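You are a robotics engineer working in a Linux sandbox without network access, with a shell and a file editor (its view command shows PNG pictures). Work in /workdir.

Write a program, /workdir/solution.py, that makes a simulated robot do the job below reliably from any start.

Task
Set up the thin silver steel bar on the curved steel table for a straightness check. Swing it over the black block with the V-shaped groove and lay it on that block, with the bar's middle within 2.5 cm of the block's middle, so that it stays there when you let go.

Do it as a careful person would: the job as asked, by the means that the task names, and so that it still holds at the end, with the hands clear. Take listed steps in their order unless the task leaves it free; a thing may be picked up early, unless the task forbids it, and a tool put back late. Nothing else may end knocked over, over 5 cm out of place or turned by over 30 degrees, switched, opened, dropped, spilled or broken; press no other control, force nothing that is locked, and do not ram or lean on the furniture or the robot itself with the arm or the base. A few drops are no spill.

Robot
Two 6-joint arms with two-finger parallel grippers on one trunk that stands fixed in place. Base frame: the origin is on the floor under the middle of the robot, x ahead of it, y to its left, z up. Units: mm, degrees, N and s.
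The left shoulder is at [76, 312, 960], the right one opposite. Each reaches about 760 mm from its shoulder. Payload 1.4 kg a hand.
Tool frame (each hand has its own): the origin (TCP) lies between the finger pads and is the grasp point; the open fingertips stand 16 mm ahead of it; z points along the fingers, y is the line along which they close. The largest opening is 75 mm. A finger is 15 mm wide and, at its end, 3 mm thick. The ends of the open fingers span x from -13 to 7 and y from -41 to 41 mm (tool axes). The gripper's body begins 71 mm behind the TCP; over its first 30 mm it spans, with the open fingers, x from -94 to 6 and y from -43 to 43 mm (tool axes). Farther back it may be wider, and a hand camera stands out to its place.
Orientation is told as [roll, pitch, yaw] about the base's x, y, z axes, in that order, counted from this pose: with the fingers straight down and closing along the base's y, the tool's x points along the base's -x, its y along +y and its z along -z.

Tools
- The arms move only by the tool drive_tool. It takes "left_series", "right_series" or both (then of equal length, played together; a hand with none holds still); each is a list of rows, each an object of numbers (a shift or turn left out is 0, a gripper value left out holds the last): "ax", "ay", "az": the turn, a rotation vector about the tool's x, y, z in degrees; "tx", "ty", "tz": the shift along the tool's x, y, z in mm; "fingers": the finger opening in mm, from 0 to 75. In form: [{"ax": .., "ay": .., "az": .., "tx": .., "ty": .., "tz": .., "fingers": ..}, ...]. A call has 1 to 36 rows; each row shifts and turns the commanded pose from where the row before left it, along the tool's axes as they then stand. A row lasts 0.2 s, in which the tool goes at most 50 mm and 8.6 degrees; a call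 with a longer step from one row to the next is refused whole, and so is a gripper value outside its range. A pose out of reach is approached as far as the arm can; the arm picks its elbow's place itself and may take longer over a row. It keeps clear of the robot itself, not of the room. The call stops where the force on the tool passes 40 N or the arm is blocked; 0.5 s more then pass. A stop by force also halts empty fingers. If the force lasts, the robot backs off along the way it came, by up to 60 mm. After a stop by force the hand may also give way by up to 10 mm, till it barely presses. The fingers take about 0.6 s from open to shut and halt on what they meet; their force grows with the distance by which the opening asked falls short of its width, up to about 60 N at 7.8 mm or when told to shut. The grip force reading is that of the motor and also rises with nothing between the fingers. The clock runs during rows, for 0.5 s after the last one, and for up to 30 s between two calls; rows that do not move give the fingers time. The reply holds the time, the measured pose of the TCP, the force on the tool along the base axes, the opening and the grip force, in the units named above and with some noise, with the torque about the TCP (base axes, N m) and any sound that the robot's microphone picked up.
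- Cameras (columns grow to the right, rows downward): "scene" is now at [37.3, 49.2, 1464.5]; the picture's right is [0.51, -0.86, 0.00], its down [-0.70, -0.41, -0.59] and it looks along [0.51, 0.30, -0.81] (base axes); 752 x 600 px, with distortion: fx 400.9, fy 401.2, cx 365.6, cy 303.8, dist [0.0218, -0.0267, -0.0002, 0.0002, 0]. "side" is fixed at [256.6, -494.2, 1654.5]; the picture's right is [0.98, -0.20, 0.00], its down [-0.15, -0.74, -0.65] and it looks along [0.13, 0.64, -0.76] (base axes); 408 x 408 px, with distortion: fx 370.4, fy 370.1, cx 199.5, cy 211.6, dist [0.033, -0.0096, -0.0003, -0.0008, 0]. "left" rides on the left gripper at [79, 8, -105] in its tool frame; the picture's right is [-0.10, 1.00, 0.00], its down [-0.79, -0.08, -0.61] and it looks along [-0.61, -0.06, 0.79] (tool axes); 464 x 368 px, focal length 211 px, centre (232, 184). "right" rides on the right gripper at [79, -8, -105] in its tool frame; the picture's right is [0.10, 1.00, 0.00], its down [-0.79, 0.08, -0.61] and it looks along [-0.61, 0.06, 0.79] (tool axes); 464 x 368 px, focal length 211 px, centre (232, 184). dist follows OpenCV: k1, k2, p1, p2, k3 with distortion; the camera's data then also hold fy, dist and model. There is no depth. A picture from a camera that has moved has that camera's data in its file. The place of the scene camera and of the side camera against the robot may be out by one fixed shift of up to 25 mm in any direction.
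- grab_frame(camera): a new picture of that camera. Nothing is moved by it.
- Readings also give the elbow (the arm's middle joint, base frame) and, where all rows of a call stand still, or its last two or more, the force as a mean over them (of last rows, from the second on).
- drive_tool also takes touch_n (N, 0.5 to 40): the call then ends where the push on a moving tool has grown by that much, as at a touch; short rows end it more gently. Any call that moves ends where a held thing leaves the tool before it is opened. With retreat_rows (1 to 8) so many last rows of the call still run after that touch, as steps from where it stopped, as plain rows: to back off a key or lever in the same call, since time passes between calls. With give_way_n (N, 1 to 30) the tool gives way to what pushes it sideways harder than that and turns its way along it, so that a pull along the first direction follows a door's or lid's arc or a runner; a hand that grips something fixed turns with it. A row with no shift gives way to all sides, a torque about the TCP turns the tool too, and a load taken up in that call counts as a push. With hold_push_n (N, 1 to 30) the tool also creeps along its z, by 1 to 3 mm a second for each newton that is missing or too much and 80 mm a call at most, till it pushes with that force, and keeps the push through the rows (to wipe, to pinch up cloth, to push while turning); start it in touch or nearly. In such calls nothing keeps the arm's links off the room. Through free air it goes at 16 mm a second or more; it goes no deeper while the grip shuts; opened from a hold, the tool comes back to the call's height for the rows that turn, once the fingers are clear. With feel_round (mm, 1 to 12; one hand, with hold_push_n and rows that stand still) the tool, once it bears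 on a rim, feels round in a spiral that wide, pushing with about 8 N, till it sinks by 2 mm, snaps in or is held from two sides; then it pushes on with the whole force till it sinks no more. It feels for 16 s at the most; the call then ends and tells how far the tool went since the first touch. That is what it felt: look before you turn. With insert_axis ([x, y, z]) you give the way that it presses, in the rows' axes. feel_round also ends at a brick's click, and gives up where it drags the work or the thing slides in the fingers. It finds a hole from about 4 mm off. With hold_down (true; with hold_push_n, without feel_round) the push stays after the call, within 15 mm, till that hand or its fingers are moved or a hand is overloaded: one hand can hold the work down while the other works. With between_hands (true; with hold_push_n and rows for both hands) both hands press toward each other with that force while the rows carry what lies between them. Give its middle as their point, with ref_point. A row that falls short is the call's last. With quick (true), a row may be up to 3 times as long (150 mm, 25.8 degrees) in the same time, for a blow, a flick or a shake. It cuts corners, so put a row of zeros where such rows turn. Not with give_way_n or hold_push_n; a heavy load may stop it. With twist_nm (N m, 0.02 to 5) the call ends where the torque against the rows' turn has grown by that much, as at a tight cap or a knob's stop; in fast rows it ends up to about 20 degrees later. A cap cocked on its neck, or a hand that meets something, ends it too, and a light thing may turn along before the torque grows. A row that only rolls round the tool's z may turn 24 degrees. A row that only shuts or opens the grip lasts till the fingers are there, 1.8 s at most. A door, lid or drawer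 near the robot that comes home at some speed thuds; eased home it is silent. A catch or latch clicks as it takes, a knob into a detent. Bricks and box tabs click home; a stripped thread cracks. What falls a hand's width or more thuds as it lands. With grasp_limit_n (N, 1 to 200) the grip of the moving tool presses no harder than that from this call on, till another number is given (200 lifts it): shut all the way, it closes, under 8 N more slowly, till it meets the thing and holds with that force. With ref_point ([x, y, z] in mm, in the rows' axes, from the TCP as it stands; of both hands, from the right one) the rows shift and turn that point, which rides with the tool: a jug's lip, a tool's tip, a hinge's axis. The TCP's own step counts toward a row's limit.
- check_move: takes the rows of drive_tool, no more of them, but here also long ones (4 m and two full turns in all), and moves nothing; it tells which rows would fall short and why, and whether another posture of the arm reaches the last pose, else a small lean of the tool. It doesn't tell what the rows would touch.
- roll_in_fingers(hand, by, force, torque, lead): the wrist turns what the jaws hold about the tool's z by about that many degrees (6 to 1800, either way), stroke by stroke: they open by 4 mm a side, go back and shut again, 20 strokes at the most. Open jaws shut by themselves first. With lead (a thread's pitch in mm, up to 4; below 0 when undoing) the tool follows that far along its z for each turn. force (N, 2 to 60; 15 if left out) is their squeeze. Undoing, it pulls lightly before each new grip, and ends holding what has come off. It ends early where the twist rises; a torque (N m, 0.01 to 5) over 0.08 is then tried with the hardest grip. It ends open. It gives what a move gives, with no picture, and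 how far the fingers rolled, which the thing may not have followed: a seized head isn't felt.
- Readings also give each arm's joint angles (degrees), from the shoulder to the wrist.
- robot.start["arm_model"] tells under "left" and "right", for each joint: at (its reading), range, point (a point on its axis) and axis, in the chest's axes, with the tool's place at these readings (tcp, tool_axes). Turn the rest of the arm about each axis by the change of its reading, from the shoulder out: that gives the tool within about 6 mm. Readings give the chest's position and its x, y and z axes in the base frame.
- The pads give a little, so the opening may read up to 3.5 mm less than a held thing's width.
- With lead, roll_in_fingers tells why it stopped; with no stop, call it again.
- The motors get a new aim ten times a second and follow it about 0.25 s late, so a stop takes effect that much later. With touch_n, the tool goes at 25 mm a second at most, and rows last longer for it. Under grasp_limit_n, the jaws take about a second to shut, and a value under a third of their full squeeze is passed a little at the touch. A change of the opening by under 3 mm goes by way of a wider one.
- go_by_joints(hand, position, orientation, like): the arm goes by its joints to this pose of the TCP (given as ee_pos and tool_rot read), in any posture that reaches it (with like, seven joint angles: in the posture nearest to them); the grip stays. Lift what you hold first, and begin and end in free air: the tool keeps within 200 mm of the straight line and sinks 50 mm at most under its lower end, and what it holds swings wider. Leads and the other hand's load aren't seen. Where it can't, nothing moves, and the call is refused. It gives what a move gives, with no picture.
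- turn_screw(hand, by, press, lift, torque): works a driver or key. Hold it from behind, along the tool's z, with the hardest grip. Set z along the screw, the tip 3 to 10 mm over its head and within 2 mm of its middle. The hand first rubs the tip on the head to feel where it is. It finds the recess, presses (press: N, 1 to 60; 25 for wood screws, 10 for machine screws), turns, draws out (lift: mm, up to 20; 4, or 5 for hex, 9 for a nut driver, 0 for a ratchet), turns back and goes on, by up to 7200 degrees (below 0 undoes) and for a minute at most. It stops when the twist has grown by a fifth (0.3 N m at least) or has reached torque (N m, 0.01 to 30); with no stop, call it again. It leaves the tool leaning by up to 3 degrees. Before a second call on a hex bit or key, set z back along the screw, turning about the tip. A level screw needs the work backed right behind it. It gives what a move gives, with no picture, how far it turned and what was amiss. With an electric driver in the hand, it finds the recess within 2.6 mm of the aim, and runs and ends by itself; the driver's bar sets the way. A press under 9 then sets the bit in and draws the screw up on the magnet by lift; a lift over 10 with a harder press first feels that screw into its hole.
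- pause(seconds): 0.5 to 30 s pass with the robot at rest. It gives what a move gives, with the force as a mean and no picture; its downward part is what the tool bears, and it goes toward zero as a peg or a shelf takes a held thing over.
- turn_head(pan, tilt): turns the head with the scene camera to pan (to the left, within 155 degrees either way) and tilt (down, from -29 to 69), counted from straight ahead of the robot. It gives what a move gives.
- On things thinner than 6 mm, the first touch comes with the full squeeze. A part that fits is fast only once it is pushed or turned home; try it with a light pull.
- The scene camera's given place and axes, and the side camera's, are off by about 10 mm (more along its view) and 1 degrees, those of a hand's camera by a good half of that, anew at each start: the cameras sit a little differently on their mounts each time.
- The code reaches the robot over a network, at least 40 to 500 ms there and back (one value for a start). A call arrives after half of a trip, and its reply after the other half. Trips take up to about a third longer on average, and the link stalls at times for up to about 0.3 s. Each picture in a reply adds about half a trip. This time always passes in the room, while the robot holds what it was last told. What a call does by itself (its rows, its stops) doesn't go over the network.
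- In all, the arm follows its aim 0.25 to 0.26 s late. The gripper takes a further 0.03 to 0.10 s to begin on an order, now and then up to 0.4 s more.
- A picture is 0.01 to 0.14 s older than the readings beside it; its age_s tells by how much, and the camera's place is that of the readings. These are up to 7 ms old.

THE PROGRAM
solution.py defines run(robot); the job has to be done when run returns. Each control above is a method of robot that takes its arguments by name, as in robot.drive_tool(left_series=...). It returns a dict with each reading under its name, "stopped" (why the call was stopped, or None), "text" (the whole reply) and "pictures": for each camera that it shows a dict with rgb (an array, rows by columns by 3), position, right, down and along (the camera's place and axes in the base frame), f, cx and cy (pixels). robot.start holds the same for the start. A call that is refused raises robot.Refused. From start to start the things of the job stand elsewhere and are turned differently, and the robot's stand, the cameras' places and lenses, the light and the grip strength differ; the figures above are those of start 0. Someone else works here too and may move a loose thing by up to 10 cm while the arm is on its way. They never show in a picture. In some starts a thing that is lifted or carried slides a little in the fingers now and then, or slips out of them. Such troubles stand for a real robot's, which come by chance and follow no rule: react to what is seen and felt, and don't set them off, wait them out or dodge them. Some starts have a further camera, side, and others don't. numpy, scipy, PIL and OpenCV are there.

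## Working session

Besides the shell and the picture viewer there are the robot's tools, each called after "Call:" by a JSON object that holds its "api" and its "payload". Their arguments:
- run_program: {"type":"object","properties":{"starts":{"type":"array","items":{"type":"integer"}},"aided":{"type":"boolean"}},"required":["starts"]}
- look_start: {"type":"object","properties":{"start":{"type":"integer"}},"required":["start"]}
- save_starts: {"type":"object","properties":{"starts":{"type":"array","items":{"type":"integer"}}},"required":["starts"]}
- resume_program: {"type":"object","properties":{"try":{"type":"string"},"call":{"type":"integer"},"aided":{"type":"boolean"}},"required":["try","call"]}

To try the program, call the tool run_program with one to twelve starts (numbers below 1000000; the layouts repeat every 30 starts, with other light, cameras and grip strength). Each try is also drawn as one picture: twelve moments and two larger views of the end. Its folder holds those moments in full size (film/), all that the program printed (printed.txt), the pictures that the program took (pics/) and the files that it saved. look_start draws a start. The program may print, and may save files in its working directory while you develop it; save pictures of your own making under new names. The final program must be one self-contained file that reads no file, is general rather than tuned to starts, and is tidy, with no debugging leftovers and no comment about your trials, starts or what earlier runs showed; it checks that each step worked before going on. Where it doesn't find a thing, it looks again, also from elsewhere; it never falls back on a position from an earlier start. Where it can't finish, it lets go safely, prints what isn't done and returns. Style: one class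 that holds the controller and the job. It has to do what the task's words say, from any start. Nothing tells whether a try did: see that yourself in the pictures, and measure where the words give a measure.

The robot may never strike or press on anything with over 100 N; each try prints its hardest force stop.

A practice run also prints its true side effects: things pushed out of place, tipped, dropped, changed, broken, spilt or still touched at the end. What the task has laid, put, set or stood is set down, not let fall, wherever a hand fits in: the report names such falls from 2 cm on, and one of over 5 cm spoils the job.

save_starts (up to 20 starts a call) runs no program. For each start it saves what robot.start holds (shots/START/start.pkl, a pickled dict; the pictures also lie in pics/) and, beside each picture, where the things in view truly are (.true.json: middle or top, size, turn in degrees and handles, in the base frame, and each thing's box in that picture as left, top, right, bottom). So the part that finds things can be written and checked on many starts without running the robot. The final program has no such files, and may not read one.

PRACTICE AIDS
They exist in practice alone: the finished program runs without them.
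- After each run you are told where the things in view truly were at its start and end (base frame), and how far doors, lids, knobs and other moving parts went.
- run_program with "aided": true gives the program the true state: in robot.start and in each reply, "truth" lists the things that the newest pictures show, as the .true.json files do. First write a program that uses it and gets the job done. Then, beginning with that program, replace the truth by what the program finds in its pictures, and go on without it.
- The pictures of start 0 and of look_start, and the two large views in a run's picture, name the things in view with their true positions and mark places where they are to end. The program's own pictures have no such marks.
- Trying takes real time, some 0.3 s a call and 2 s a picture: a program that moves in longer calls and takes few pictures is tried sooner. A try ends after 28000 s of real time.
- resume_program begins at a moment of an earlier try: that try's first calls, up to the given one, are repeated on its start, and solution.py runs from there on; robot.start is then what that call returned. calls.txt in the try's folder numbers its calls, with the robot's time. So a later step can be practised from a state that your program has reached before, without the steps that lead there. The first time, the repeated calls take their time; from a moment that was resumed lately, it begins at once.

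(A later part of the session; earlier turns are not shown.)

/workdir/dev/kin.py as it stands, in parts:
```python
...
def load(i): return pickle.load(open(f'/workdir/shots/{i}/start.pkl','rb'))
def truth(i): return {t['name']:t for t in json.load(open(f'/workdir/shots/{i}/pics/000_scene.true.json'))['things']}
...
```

View /workdir/dev/v.png

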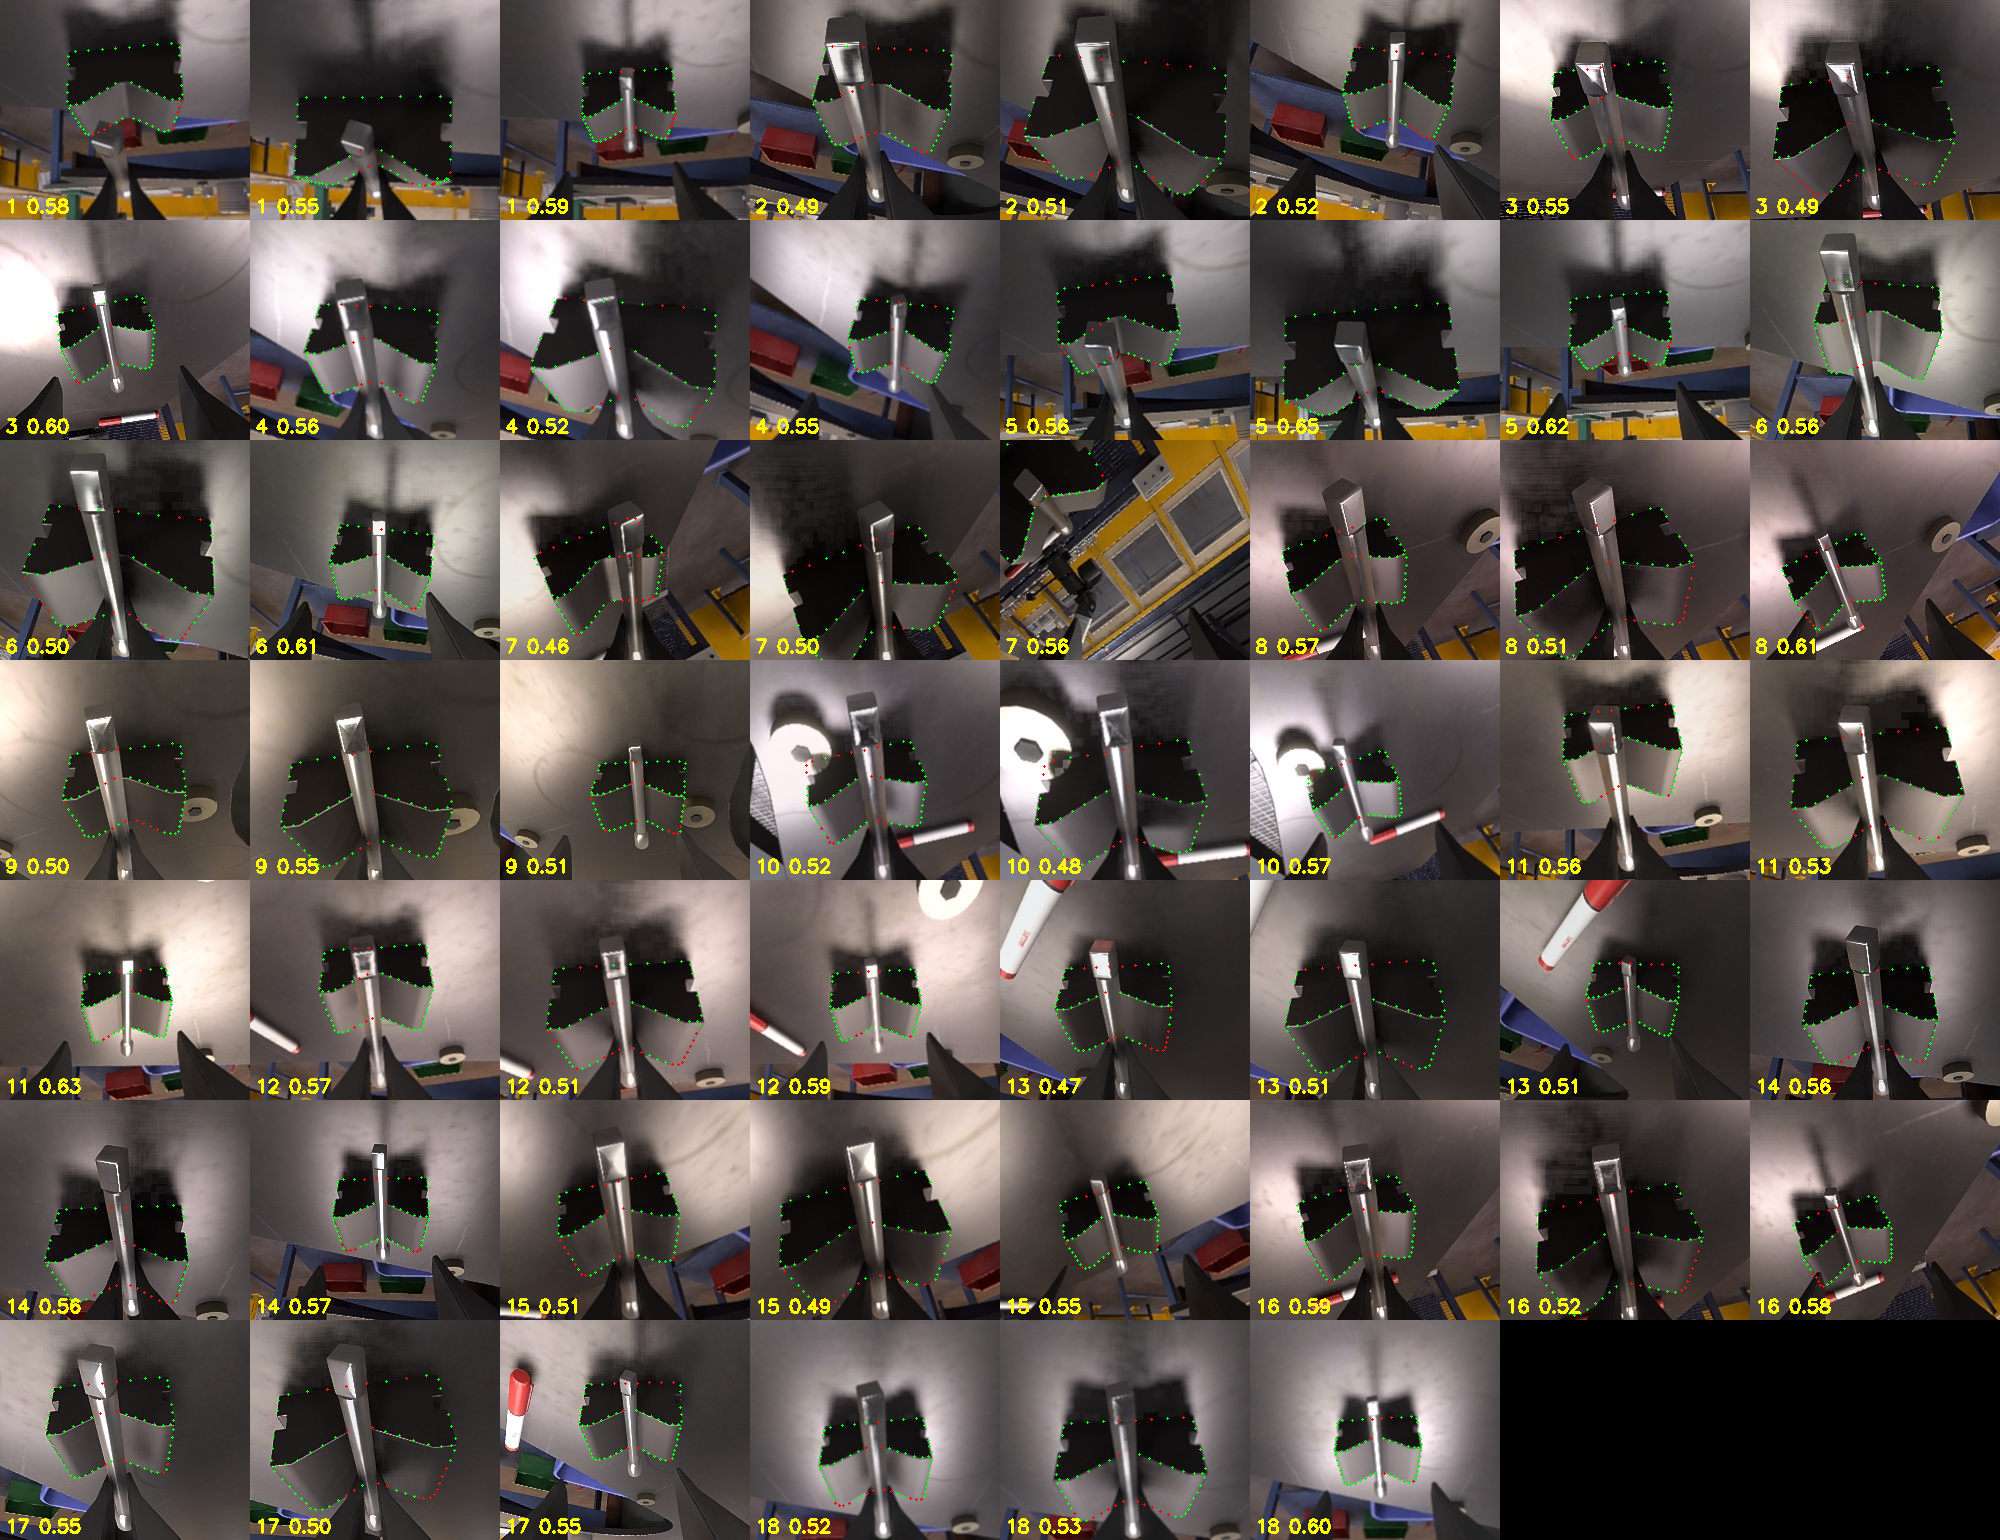

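```bash
cd /workdir && ls . dev runs && cat dev/aided.py
```

```text
.:
dev
pics
runs
shots
solution.py
start0

dev:
aided.py
blockerr.py
kin.py
m0.png
m1.png
m2.png
mont.py
overlay.py
plantest.py
pnp.py
sheet.py
tags.py
v.png
v0.png
vis.py

runs:
002_start0
003_start0
003_start11
004_start1
004_start11
004_start18
004_start3
004_start7
004_start9
005_start10
005_start12
005_start13
005_start14
005_start15
005_start16
005_start17
005_start2
005_start4
005_start5
005_start6
005_start8
import numpy as np, cv2, pickle
from scipy.spatial.transform import Rotation

_out=open('trace.txt','w')
def print(*a): _out.write(' '.join(map(str,a))+'\n'); _out.flush()
UP = np.array([0.0, 0.0, 1.0])
TOOL_DOWN = np.diag([-1.0, 1.0, -1.0])
PINCH = np.array([0.0, 0.0, 8.0])
CAMERA = np.array([79.0, 8.0, -105.0])

def turn(axis, degrees):
    return cv2.Rodrigues(np.asarray(axis, float) * np.radians(degrees))[0]
def turn_vector(matrix):
    return np.degrees(Rotation.from_matrix(matrix).as_rotvec())
def unit(v): return v/np.linalg.norm(v)
def level_frame(heading):
    h = unit(heading * [1, 1, 0]); return np.column_stack([h, np.cross(UP, h), UP])

class Job:
    def __init__(self, robot):
        self.robot = robot; self.reading = robot.start
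        m = robot.start['arm_model']['left']; k = self.joints = [i for i, r in enumerate(m['range']) if r[1] > r[0]]
        chest = np.array(robot.start['chest position'])
        self.q_home = np.array(m['at'])[k]
        rng = np.array(m['range'])[k]
        self.low, self.high = rng[:, 0] + [8, 8, 32, 6, 10, 8], rng[:, 1] - [8, 8, 15, 6, 10, 8]
        self.pivots = np.array(m['point'])[k] + chest; self.axes = np.array(m['axis'])[k]
        self.home = np.array(m['tcp']) + chest, np.array(m['tool_axes']).T
    def forward(self, q):
        R, t, P, A = np.eye(3), np.zeros(3), [], []
        for p, a, d in zip(self.pivots, self.axes, q - self.q_home):
            P.append(R @ p + t); A.append(R @ a)
            r = turn(a, d); t = t + R @ (p - r @ p); R = R @ r
        return R @ (self.home[0] + self.home[1] @ PINCH) + t, R @ self.home[1], np.array(P), np.array(A)
    def solve(self, point, tool, slack=(.3, .3, .3, 5, 5, 2), q=None):
        frame = level_frame(-tool[:, 0] + tool[:, 2] * 0.01)
        if q is None:
            rel = point - self.pivots[0]; bearing = np.degrees(np.arctan2(rel[1], rel[0]))
            yaw = np.degrees(np.arctan2(frame[1, 0], frame[0, 0]))
            q = np.array([-bearing, 30, 70, 60, 90, (yaw - bearing + 180) % 360 - 180])
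        q = np.clip(q, self.low, self.high); w = 1 / np.array(slack)
        for _ in range(40):
            p, R, P, A = self.forward(q)
            miss = np.r_[(point - p) @ frame, turn_vector(tool @ R.T) @ frame]
            J = np.hstack([np.radians(np.cross(A, p - P)) @ frame, A @ frame]).T * w[:, None]
            free = np.ones(6, bool)
            for _ in range(4):
                step = np.zeros(6); Jf = J[:, free]
                step[free] = np.linalg.solve(Jf.T @ Jf + 0.002 * np.eye(free.sum()), Jf.T @ (miss * w))
                stuck = ((q <= self.low) & (step < 0)) | ((q >= self.high) & (step > 0))
                if not stuck.any(): break
                free &= ~stuck
            size = np.abs(step).max()
            if size < 0.05: break
            q = np.clip(q + step * min(1, 12 / size), self.low, self.high)
        return q, float(np.sum((miss * w) ** 2)), miss
    def pose(self):
        R = Rotation.from_euler('xyz', self.reading['left_tool_rot'], degrees=True).as_matrix() @ TOOL_DOWN
        return np.array(self.reading['left_ee_pos']) + R @ PINCH, R
    def drive(self, rows, **kw):
        self.reading = self.robot.drive_tool(left_series=rows, **kw)
        if self.reading['stopped']: print('STOP', self.reading['stopped'])
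        if 'out of reach' in self.reading['text']: print([l for l in self.reading['text'].split('\n') if 'out of reach' in l])
    def move(self, point, tool, slack=(.3, .3, .3, 5, 5, 2), pace=20, fingers=None, again=True):
        q0 = np.array(self.reading['left_joint angles'])[self.joints]
        q1, cost, miss = self.solve(point, tool, slack)
        p0, R0 = self.pose(); p1, R1 = self.forward(q1)[:2]
        n = int(np.ceil(max(np.linalg.norm(p1 - p0) / pace, np.abs(q1 - q0).max() / 5, 2)))
        rows, p, R = [], p0, R0
        for k in range(1, n + 1):
            q = q0 + (q1 - q0) * k / n
            q = self.solve(p0 + (p1 - p0) * k / n, self.forward(q)[1], q=q)[0]
            pn, Rn = self.forward(q)[:2]
            t = R.T @ ((pn - Rn @ PINCH) - (p - R @ PINCH)); a = turn_vector(R.T @ Rn)
            parts = int(np.ceil(max(np.linalg.norm(t) / 45, np.linalg.norm(a) / 8, 1e-6)))
            for j in range(parts):
                tj = turn(unit(a + 1e-9), np.linalg.norm(a) * j / parts).T @ t / parts
                rows.append(dict(zip(('tx', 'ty', 'tz', 'ax', 'ay', 'az'), map(float, np.r_[tj, a / parts]))))
            p, R = pn, Rn
        if fingers is not None: rows[0]['fingers'] = fingers
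        rows += [{}] * 3
        for k in range(0, len(rows), 36): self.drive(rows[k:k + 36])
        pp, RR = self.pose()
        print('move', np.round(point), 'miss', np.round(miss, 1), 'q', np.round(q1), 'err', np.round(pp - p1, 1), np.round(turn_vector(RR @ R1.T), 1))
        if again and np.linalg.norm(pp - p1) > 12: self.move(point, tool, slack, again=False)
    def press(self):
        for k in range(4):
            p, R = self.pose()
            self.drive([{}] * 8, hold_push_n=2, insert_axis=list(-R[2]))
            print('press', np.round(self.pose()[0], 1), self.reading['left_wrist_force'])
            if p[2] - self.pose()[0][2] < 3: break
    def tool(self, heading, lean): return level_frame(heading) @ turn([0, 1, 0], -lean) @ TOOL_DOWN
    def plan(self, bar, block):
        best = None
        for sign in (1, -1):
            h = bar[1] * sign
            for lean in (10, 18, 25, 30, 34, 38, 41):
                for s in (6, -4, -14, -24):
                    q, c1, m1 = self.solve(bar[0] + s * h, self.tool(h, lean), (.5, .5, .5, 5, 1, 1))
                    if c1 > 50: continue
                    c = c1 + (max(lean - 25, 0) / 9) ** 2 + (min(lean - 25, 0) / 15) ** 2 + ((s - 6 * sign) / 14) ** 2
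                    for g in (block[1], -block[1]):
                        q2, c2, m2 = self.solve(block[0] + s * g + 8 * UP, self.tool(g, lean), (4, .5, .5, 12, 3, 2))
                        if best is None or c + c2 < best[0]: best = (c + c2, h, lean, s, g, np.round(m1, 1), np.round(m2, 1), np.round(q), np.round(q2))
        print('plan', best)
        return best[1:5]
    def snap(self, tag, cam='left'):
        r = self.robot.grab_frame(camera=cam)
        self.log.append(dict(tag=tag, cam=cam, pic=r['pictures'][cam], truth=r.get('truth'), reading={k: v for k, v in self.reading.items() if k not in ('pictures', 'text')}))
        for t in r['truth']: self.T[t['name']] = t
        b, v = self.T['extension bar'], self.T['vee block']
        a, c = np.radians(b['yaw'] + 180), np.radians(v['yaw'] + 90)
        self.bar = np.array(b['centre']) - 2 * UP, np.array([np.cos(a), np.sin(a), 0])
        self.block = np.array(v['centre']) + 10 * UP, np.array([np.cos(c), np.sin(c), 0])
        p, R = self.pose()
        print('   ', tag, cam, 'bar', b['centre'], b['yaw'], b['tilt'], 'in tool', np.round((np.array(b['centre']) - p) @ R, 1), 'block', v['centre'], v['yaw'], 'gap', self.reading['left_finger_gap'], self.reading.get('sound'))
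    def run(self):
        self.log, self.T = [], {}
        self.snap('start', 'scene')
        for attempt in range(4):
            h, lean, s, g = self.plan(self.bar, self.block); bar = self.bar; tool = self.tool(h, lean)
            self.move(bar[0] - 70 * h + 95 * UP, self.tool(h, min(lean, 20))); self.snap('look')
            if np.linalg.norm(self.bar[0] - bar[0]) > 4: continue
            self.move(bar[0] - 25 * h + 45 * UP, tool); self.snap('near')
            if np.linalg.norm(self.bar[0] - bar[0]) > 4: continue
            self.move(bar[0] + s * h + 20 * UP, tool, (.5, .5, .5, 5, 1, 1), fingers=40); self.snap('hover')
            if np.linalg.norm(self.bar[0] - bar[0]) > 4: continue
            self.press(); self.snap('touch')
            self.drive([{'fingers': 0}]); self.snap('shut')
            self.move(self.pose()[0] + 75 * UP, tool, pace=15); self.snap('lifted')
            if self.reading['left_finger_gap'] < 5:
                self.drive([{'fingers': 75}]); continue
            for k in range(3):
                block = self.block; g = block[1] * np.sign(block[1] @ g); tool = self.tool(g, lean)
                self.move(block[0] + (s - 30) * g + 55 * UP, tool, (4, .5, .5, 12, 3, 2)); self.snap('over'); self.snap('over', 'scene')
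                if np.linalg.norm(self.block[0] - block[0]) > 4: continue
                self.move(block[0] + s * g + 25 * UP, tool, (4, .5, .5, 12, 3, 2)); self.snap('low')
                if np.linalg.norm(self.block[0] - block[0]) < 4: break
            if self.reading['left_finger_gap'] < 5:
                self.drive([{'fingers': 75}]); self.move(self.pose()[0] + 50 * UP, tool); self.snap('lost', 'scene'); continue
            self.press(); self.snap('seated')
            self.drive([{'fingers': 24}]); self.snap('open')
            self.move(self.pose()[0] + 55 * UP - 10 * g, self.pose()[1], pace=15); self.snap('above')
            self.move(self.pose()[0] + 15 * UP - 60 * g, self.pose()[1], fingers=75); self.snap('back')
            break
        self.move(self.home[0] + 20 * UP, self.home[1]); self.snap('end', 'scene')
        pickle.dump(self.log, open('log.pkl', 'wb'))
def run(robot): Job(robot).run()
```

```bash
cd /workdir && cat dev/vis.py dev/blockerr.py dev/kin.py dev/tags.py && cat shots/3/pics/000_scene.true.json && cat shots/3/pics/000_scene.json
```

```text
import numpy as np, cv2
from scipy.spatial.transform import Rotation
UP=np.array([0,0,1.])
def block_edges():
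    """rows: point, tangent, normal of the upright face, normal of the other face"""
    rows=[]
    def add(a,b,n1,n2,count):
        a,b=np.array(a,float),np.array(b,float)
        for t in (np.arange(count)+.5)/count: rows.append(np.r_[a+t*(b-a),(b-a)/np.linalg.norm(b-a),n1,n2])
    for sx in (-1,1):
        x=30*sx;end=(sx,0,0)
        add((x,-45,0),(x,45,0),end,(0,0,-1),8)
        for sy in (-1,1):
            add((x,45*sy,48),(x,35*sy,48),end,(0,0,1),2)
            add((x,35*sy,48),(x,3*sy,30),end,(0,-.49*sy,.87),5)
            add((x,45*sy,0),(x,45*sy,15),end,(0,sy,0),2)
            add((x,45*sy,26),(x,45*sy,48),end,(0,sy,0),3)
    for sy in (-1,1):
        add((-30,45*sy,48),(30,45*sy,48),(0,sy,0),(0,0,1),7)
        add((-30,45*sy,0),(30,45*sy,0),(0,sy,0),(0,0,-1),6)
    r=np.array(rows,np.float32); r[:,2]-=35
    return r[:,:3],r[:,3:6],r[:,6:9],r[:,9:]
EDGES=block_edges()
class View:
    def __init__(s,pic):
        rgb=pic['rgb'];s.f=pic['f'];s.c=np.array([pic['cx']-.5,pic['cy']-.5],np.float32)
        if 'dist' in pic:
            K=np.array([[pic['f'],0,s.c[0]],[0,pic['fy'],s.c[1]],[0,0,1]]);K2=K.copy();K2[1,1]=s.f
            rgb=cv2.undistort(rgb,K,np.array(pic['dist']),None,K2)
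        s.rgb=rgb;s.R=np.array([pic['right'],pic['down'],pic['along']]).T;s.p=np.array(pic['position'])
        s.log=np.log(rgb.astype(np.float32).mean(2)+12);s.cache={}
    def grad(s,sig):
        if sig not in s.cache:
            g=cv2.GaussianBlur(s.log,(0,0),sig)
            s.cache[sig]=np.dstack([cv2.Sobel(g,-1,1,0),cv2.Sobel(g,-1,0,1)])*np.float32(sig*2.5/8)
        return s.cache[sig]
    def px(s,Q): return s.f*Q[...,:2]/np.maximum(Q[...,2:],10)+s.c
    def sample(s,im,uv): return cv2.remap(im,uv.astype(np.float32),None,cv2.INTER_LINEAR)
def block_score(v,p,R,sig,detail=False):
    # p (N,3), R (N,3,3) in the camera's frame
    P,T,N1,N2=EDGES;Rt=R.transpose(0,2,1).astype(np.float32);p=p.astype(np.float32)
    Q=P@Rt+p[:,None];line=np.cross(Q,T@Rt)
    eye=-(p[:,None]@R.astype(np.float32))-P
    side=np.einsum('npk,pk->np',eye,N1)>0;other=np.einsum('npk,pk->np',eye,N2)>0
    upright=N2[:,2]==0
    seen=np.where(upright,side^other,side|other)
    dark=side|(upright&other)
    n=line[...,:2]/np.linalg.norm(line[...,:2],axis=-1,keepdims=True)
    inward=np.where(side[...,None],np.cross(N1,T)*np.sign(-(np.cross(N1,T)*N2).sum(1))[:,None],np.cross(N2,T)*np.sign(-(np.cross(N2,T)*N1).sum(1))[:,None]).astype(np.float32)
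    out=-np.sign(((inward@Rt)*line).sum(-1))
    uv=v.px(Q);g=v.sample(v.grad(sig),uv)
    d=(g*n).sum(-1)*out;m=np.linalg.norm(g,axis=-1)+1e-6
    e=(d/m)**3*m/(m+np.where(dark,.15,.06))
    e=np.where(dark,e,np.abs(e)*.7)
    sc=(e*seen).sum(1)/seen.sum(1)
    return (sc,uv,seen,e,dark) if detail else sc
def anneal(score,start,spread,schedule,rng):
    X=start
    for sig,keep,count,size in schedule:
        s=np.concatenate([score(X[k:k+4000],sig) for k in range(0,len(X),4000)])
        o=np.argsort(-s)[:keep];X=X[o];best=s[o[0]]
        if count: X=np.vstack([X,X[rng.integers(0,keep,count)]+size*spread*rng.normal(size=(count,len(spread)))])
    return X[0],best
import sys,pickle,glob,time; sys.path.insert(0,'/workdir/dev')
from vis import *
from kin import rv,R0
rng=np.random.default_rng(0);tiles=[]
for d in sorted(glob.glob('runs/00[45]_*'),key=lambda x:int(x.split('start')[1])):
    L=pickle.load(open(d+'/log.pkl','rb'))
    for tag in ('over','seated','back'):
        e=[x for x in L if x['tag']==tag and x['cam']=='left'][-1]
        T={t['name']:t for t in e['truth']};b=T['vee block'];v=View(e['pic'])
        pb=np.array(b['centre'])+[0,0,11];Rb=rv([0,0,np.radians(b['yaw']+90)])
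        def pose(X): return (pb+X[:,:3]-v.p)@v.R, v.R.T@Rotation.from_rotvec(X[:,3:],degrees=True).as_matrix()@Rb
        f=lambda X,sig: block_score(v,*pose(X),sig)
        sp=np.array([35,35,35,12,12,10.]);t=time.time()
        x,s=anneal(f,rng.uniform(-1,1,(12000,6))*sp,np.array([4,4,4,3,3,3.]),[(5,100,3000,1),(3,60,2000,.7),(2,40,1500,.5),(1.3,20,1000,.3),(1.3,10,1000,.15),(1,10,600,.08),(1,1,0,0)],rng)
        r=e['reading'];dR=rv(np.radians(x[3:]));tcp=np.array(r['left_ee_pos'])
        true=dR.T@(tcp-pb-x[:3])+pb;q=r['left_joint angles'];Rz=rv([0,0,np.radians(-q[0])])
        print(d.split('start')[1],tag,f'{s:.2f}','dp',np.round((true-tcp)@Rz),'dR',np.round(-x[3:]@Rz,1),np.round(q),r['left_wrist_torque'][1],f'{time.time()-t:.1f}')
        sc,uv,seen,ee,dark=block_score(v,*pose(x[None]),1,True);im=v.rgb[:,:,::-1].copy()
        for p,k in zip(uv[0][seen[0]],ee[0][seen[0]]): cv2.circle(im,tuple(np.int32(np.round(p))),1,(0,255,0) if k>.3 else (0,0,255),-1)
        im=im[:220,110:360].copy();cv2.putText(im,d.split('start')[1]+f' {s:.2f}',(5,212),0,.6,(0,255,255),2);tiles.append(im)
while len(tiles)%8: tiles.append(np.zeros_like(tiles[0]))
cv2.imwrite('dev/v.png',np.vstack([np.hstack(tiles[r:r+8]) for r in range(0,len(tiles),8)]))
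import pickle,numpy as np,json,cv2
from scipy.spatial.transform import Rotation as Rot
def load(i): return pickle.load(open(f'/workdir/shots/{i}/start.pkl','rb'))
def truth(i): return {t['name']:t for t in json.load(open(f'/workdir/shots/{i}/pics/000_scene.true.json'))['things']}
R0=np.diag([-1.,1,-1])
def rv(v): return cv2.Rodrigues(np.asarray(v,float))[0]
class Arm:
    def __init__(s,start,hand):
        m=start['arm_model'][hand]; k=[0,1,3,4,5,6]
        s.at=np.array(m['at'])[k]; s.rng=np.array(m['range'])[k]
        s.pt=np.array(m['point'])[k]+start['chest position']; s.ax=np.array(m['axis'])[k]
        s.tcp=np.array(m['tcp'])+start['chest position']; s.R=np.array(m['tool_axes']).T
    def fk(s,q):
        R=np.eye(3);t=np.zeros(3);P=[];A=[]
        for p,a,d in zip(s.pt,s.ax,np.radians(q-s.at)):
            P.append(R@p+t);A.append(R@a)
            r=rv(a*d); t=t+R@(p-r@p); R=R@r
        return R@s.tcp+t,R@s.R,np.array(P),np.array(A)
    def ik(s,p,R,q=None):
        q=s.at.copy() if q is None else q.copy()
        for it in range(60):
            pp,RR,P,A=s.fk(q)
            e=np.r_[p-pp,200*cv2.Rodrigues(R@RR.T)[0].ravel()]
            if np.linalg.norm(e)<0.3: break
            J=np.vstack([np.cross(A,pp-P).T,200*A.T])
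            d=np.degrees(J.T@np.linalg.solve(J@J.T+100*np.eye(6),e))
            d*=min(1,20/np.abs(d).max()); q=np.clip(q+d,s.rng[:,0],s.rng[:,1])
        return q,np.linalg.norm(e)
def grip(az,lean,roll):
    # az: heading of the tool (direction of -x), lean forward, roll about the bar
    return rv([0,0,np.radians(az)])@rv([np.radians(roll),0,0])@rv([0,-np.radians(lean),0])@R0
if __name__=='__main__':
    s=load(0);a=Arm(s,'left')
    print(np.linalg.norm(np.diff(a.pt,axis=0),axis=1))
    for i in range(20):
        T=truth(i);b=T['extension bar'];v=T['vee block']
        out=[]
        for lean in (0,10,20,25,30,35,40):
            best=None
            for roll in (0,-10,10):
                q,e=a.ik(np.array(b['centre'])+[0,0,8],grip(-30,lean,roll))
                if e<1: best=(roll,int(q[2]));break
            pl=None
            for roll in (0,-10,10,-20,20,-30,30):
                for az in (v['yaw']+90,v['yaw']-90):
                    q,e=a.ik(np.array(v['centre'])+[0,0,25],grip(az,lean,roll),np.array([0,40,70,40,90,0.]))
                    if e<1 and q[2]>25: pl=(roll,int((az+180)%360-180),int(q[2]));break
                if pl:break
            out.append(f'{lean}:{best}/{pl}')
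        print(i,b['centre'][:2],v['centre'][:2],' '.join(out))
import sys,glob,cv2,numpy as np,pickle
tags=sys.argv[1].split(','); cam=sys.argv[2]; t=[]
for d in sys.argv[3:]:
    L=pickle.load(open(d+'/log.pkl','rb'))
    for tag in tags:
        e=[x for x in L if x['tag']==tag and x['cam']==cam][-1]
        im=e['pic']['rgb'][:,:,::-1].copy()
        if cam=='left': im=im[:260,70:400].copy()
        else: im=cv2.resize(im,None,fx=.66,fy=.66,interpolation=cv2.INTER_AREA)
        cv2.putText(im,d.split('start')[-1]+' '+tag,(5,im.shape[0]-8),0,0.6,(0,255,255),2); t.append(im)
cols=6 if cam=='left' else 4
while len(t)%cols: t.append(np.zeros_like(t[0]))
cv2.imwrite('/workdir/dev/v.png',np.vstack([np.hstack(t[r:r+cols]) for r in range(0,len(t),cols)]))
{"time_s": 0.0, "things": [{"name": "extension bar", "centre": [611.0, 315.0, 954.0], "size": [150.0, 18.0, 19.0], "yaw": 150.0, "tilt": 0, "foot_top_z": [945.0, 964.0], "box": [216, 225, 275, 271]}, {"name": "vee block", "centre": [470.0, 116.0, 969.0], "size": [90.0, 60.0, 48.0], "yaw": -169.0, "tilt": 0, "foot_top_z": [945.0, 993.0], "box": [310, 273, 347, 331]}, {"name": "marker pen", "centre": [530.0, -136.0, 954.0], "size": [135.0, 20.0, 18.0], "yaw": -180.0, "tilt": 0, "foot_top_z": [945.0, 963.0], "box": [463, 265, 478, 325]}]}{"position": [56.6, 9.3, 1471.7], "right": [0.0909, -0.9959, 0.0], "down": [-0.7611, -0.0694, -0.6449], "along": [0.6423, 0.0586, -0.7642], "f": 374.4, "cx": 365.6, "cy": 303.8, "fy": 374.7, "dist": [0.0218, -0.0267, -0.0002, 0.0002, 0], "model": "radial", "age_s": 0.017}
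```

```bash
cd /workdir && cat > dev/scenes.py <<'E'
import sys; sys.path.insert(0,'/workdir/dev')
from kin import *
t=[]
for i in map(int,sys.argv[1:]):
    s=load(i);im=s['pictures']['scene']['rgb'][:,:,::-1]
    b=np.array([x['box'] for x in truth(i).values() if x['name']!='marker pen']);c=((b[:,:2].min(0)+b[:,2:].max(0))/2).astype(int)
    im=cv2.resize(im[c[1]-90:c[1]+90,c[0]-130:c[0]+130],None,fx=2,fy=2,interpolation=cv2.INTER_CUBIC);cv2.putText(im,str(i),(5,25),0,.8,(0,255,255),2);t.append(im)
cv2.imwrite('dev/v.png',np.vstack([np.hstack(t[r:r+4]) for r in range(0,len(t),4)]))
E
python dev/scenes.py $(seq 0 15)
```

```text
(no output)
```

View /workdir/dev/v.png

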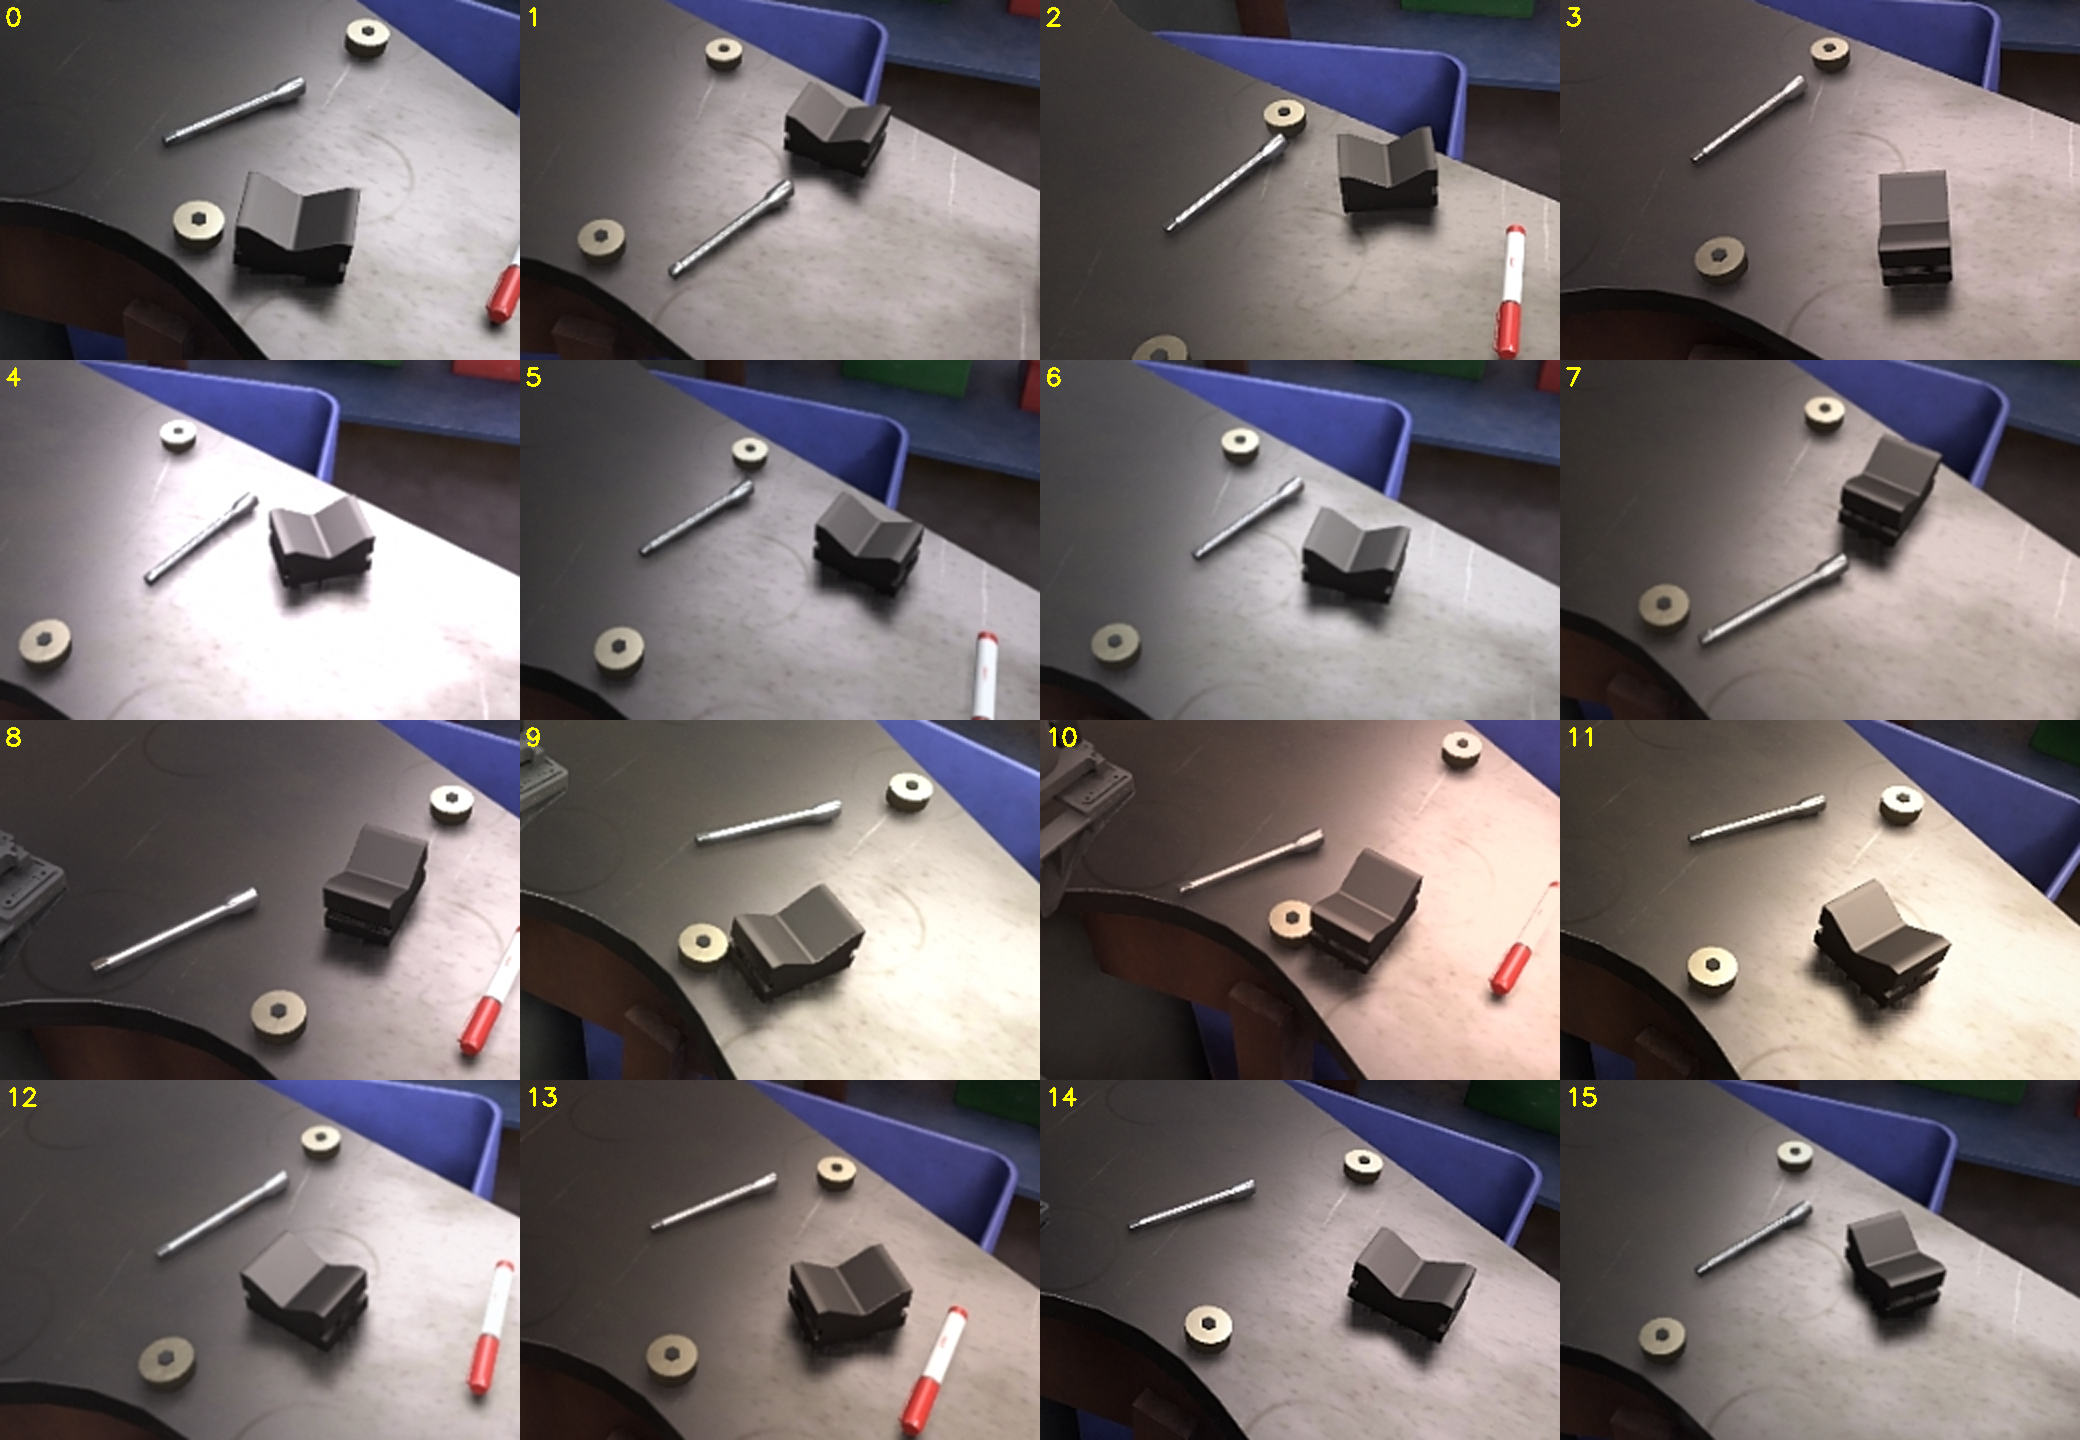

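```bash
cd /workdir && python dev/tags.py look,near,hover,touch,lifted,above left runs/005_start4 runs/005_start8 runs/005_start10 runs/005_start14 runs/005_start2 runs/004_start11
```

```text
(no output)
```

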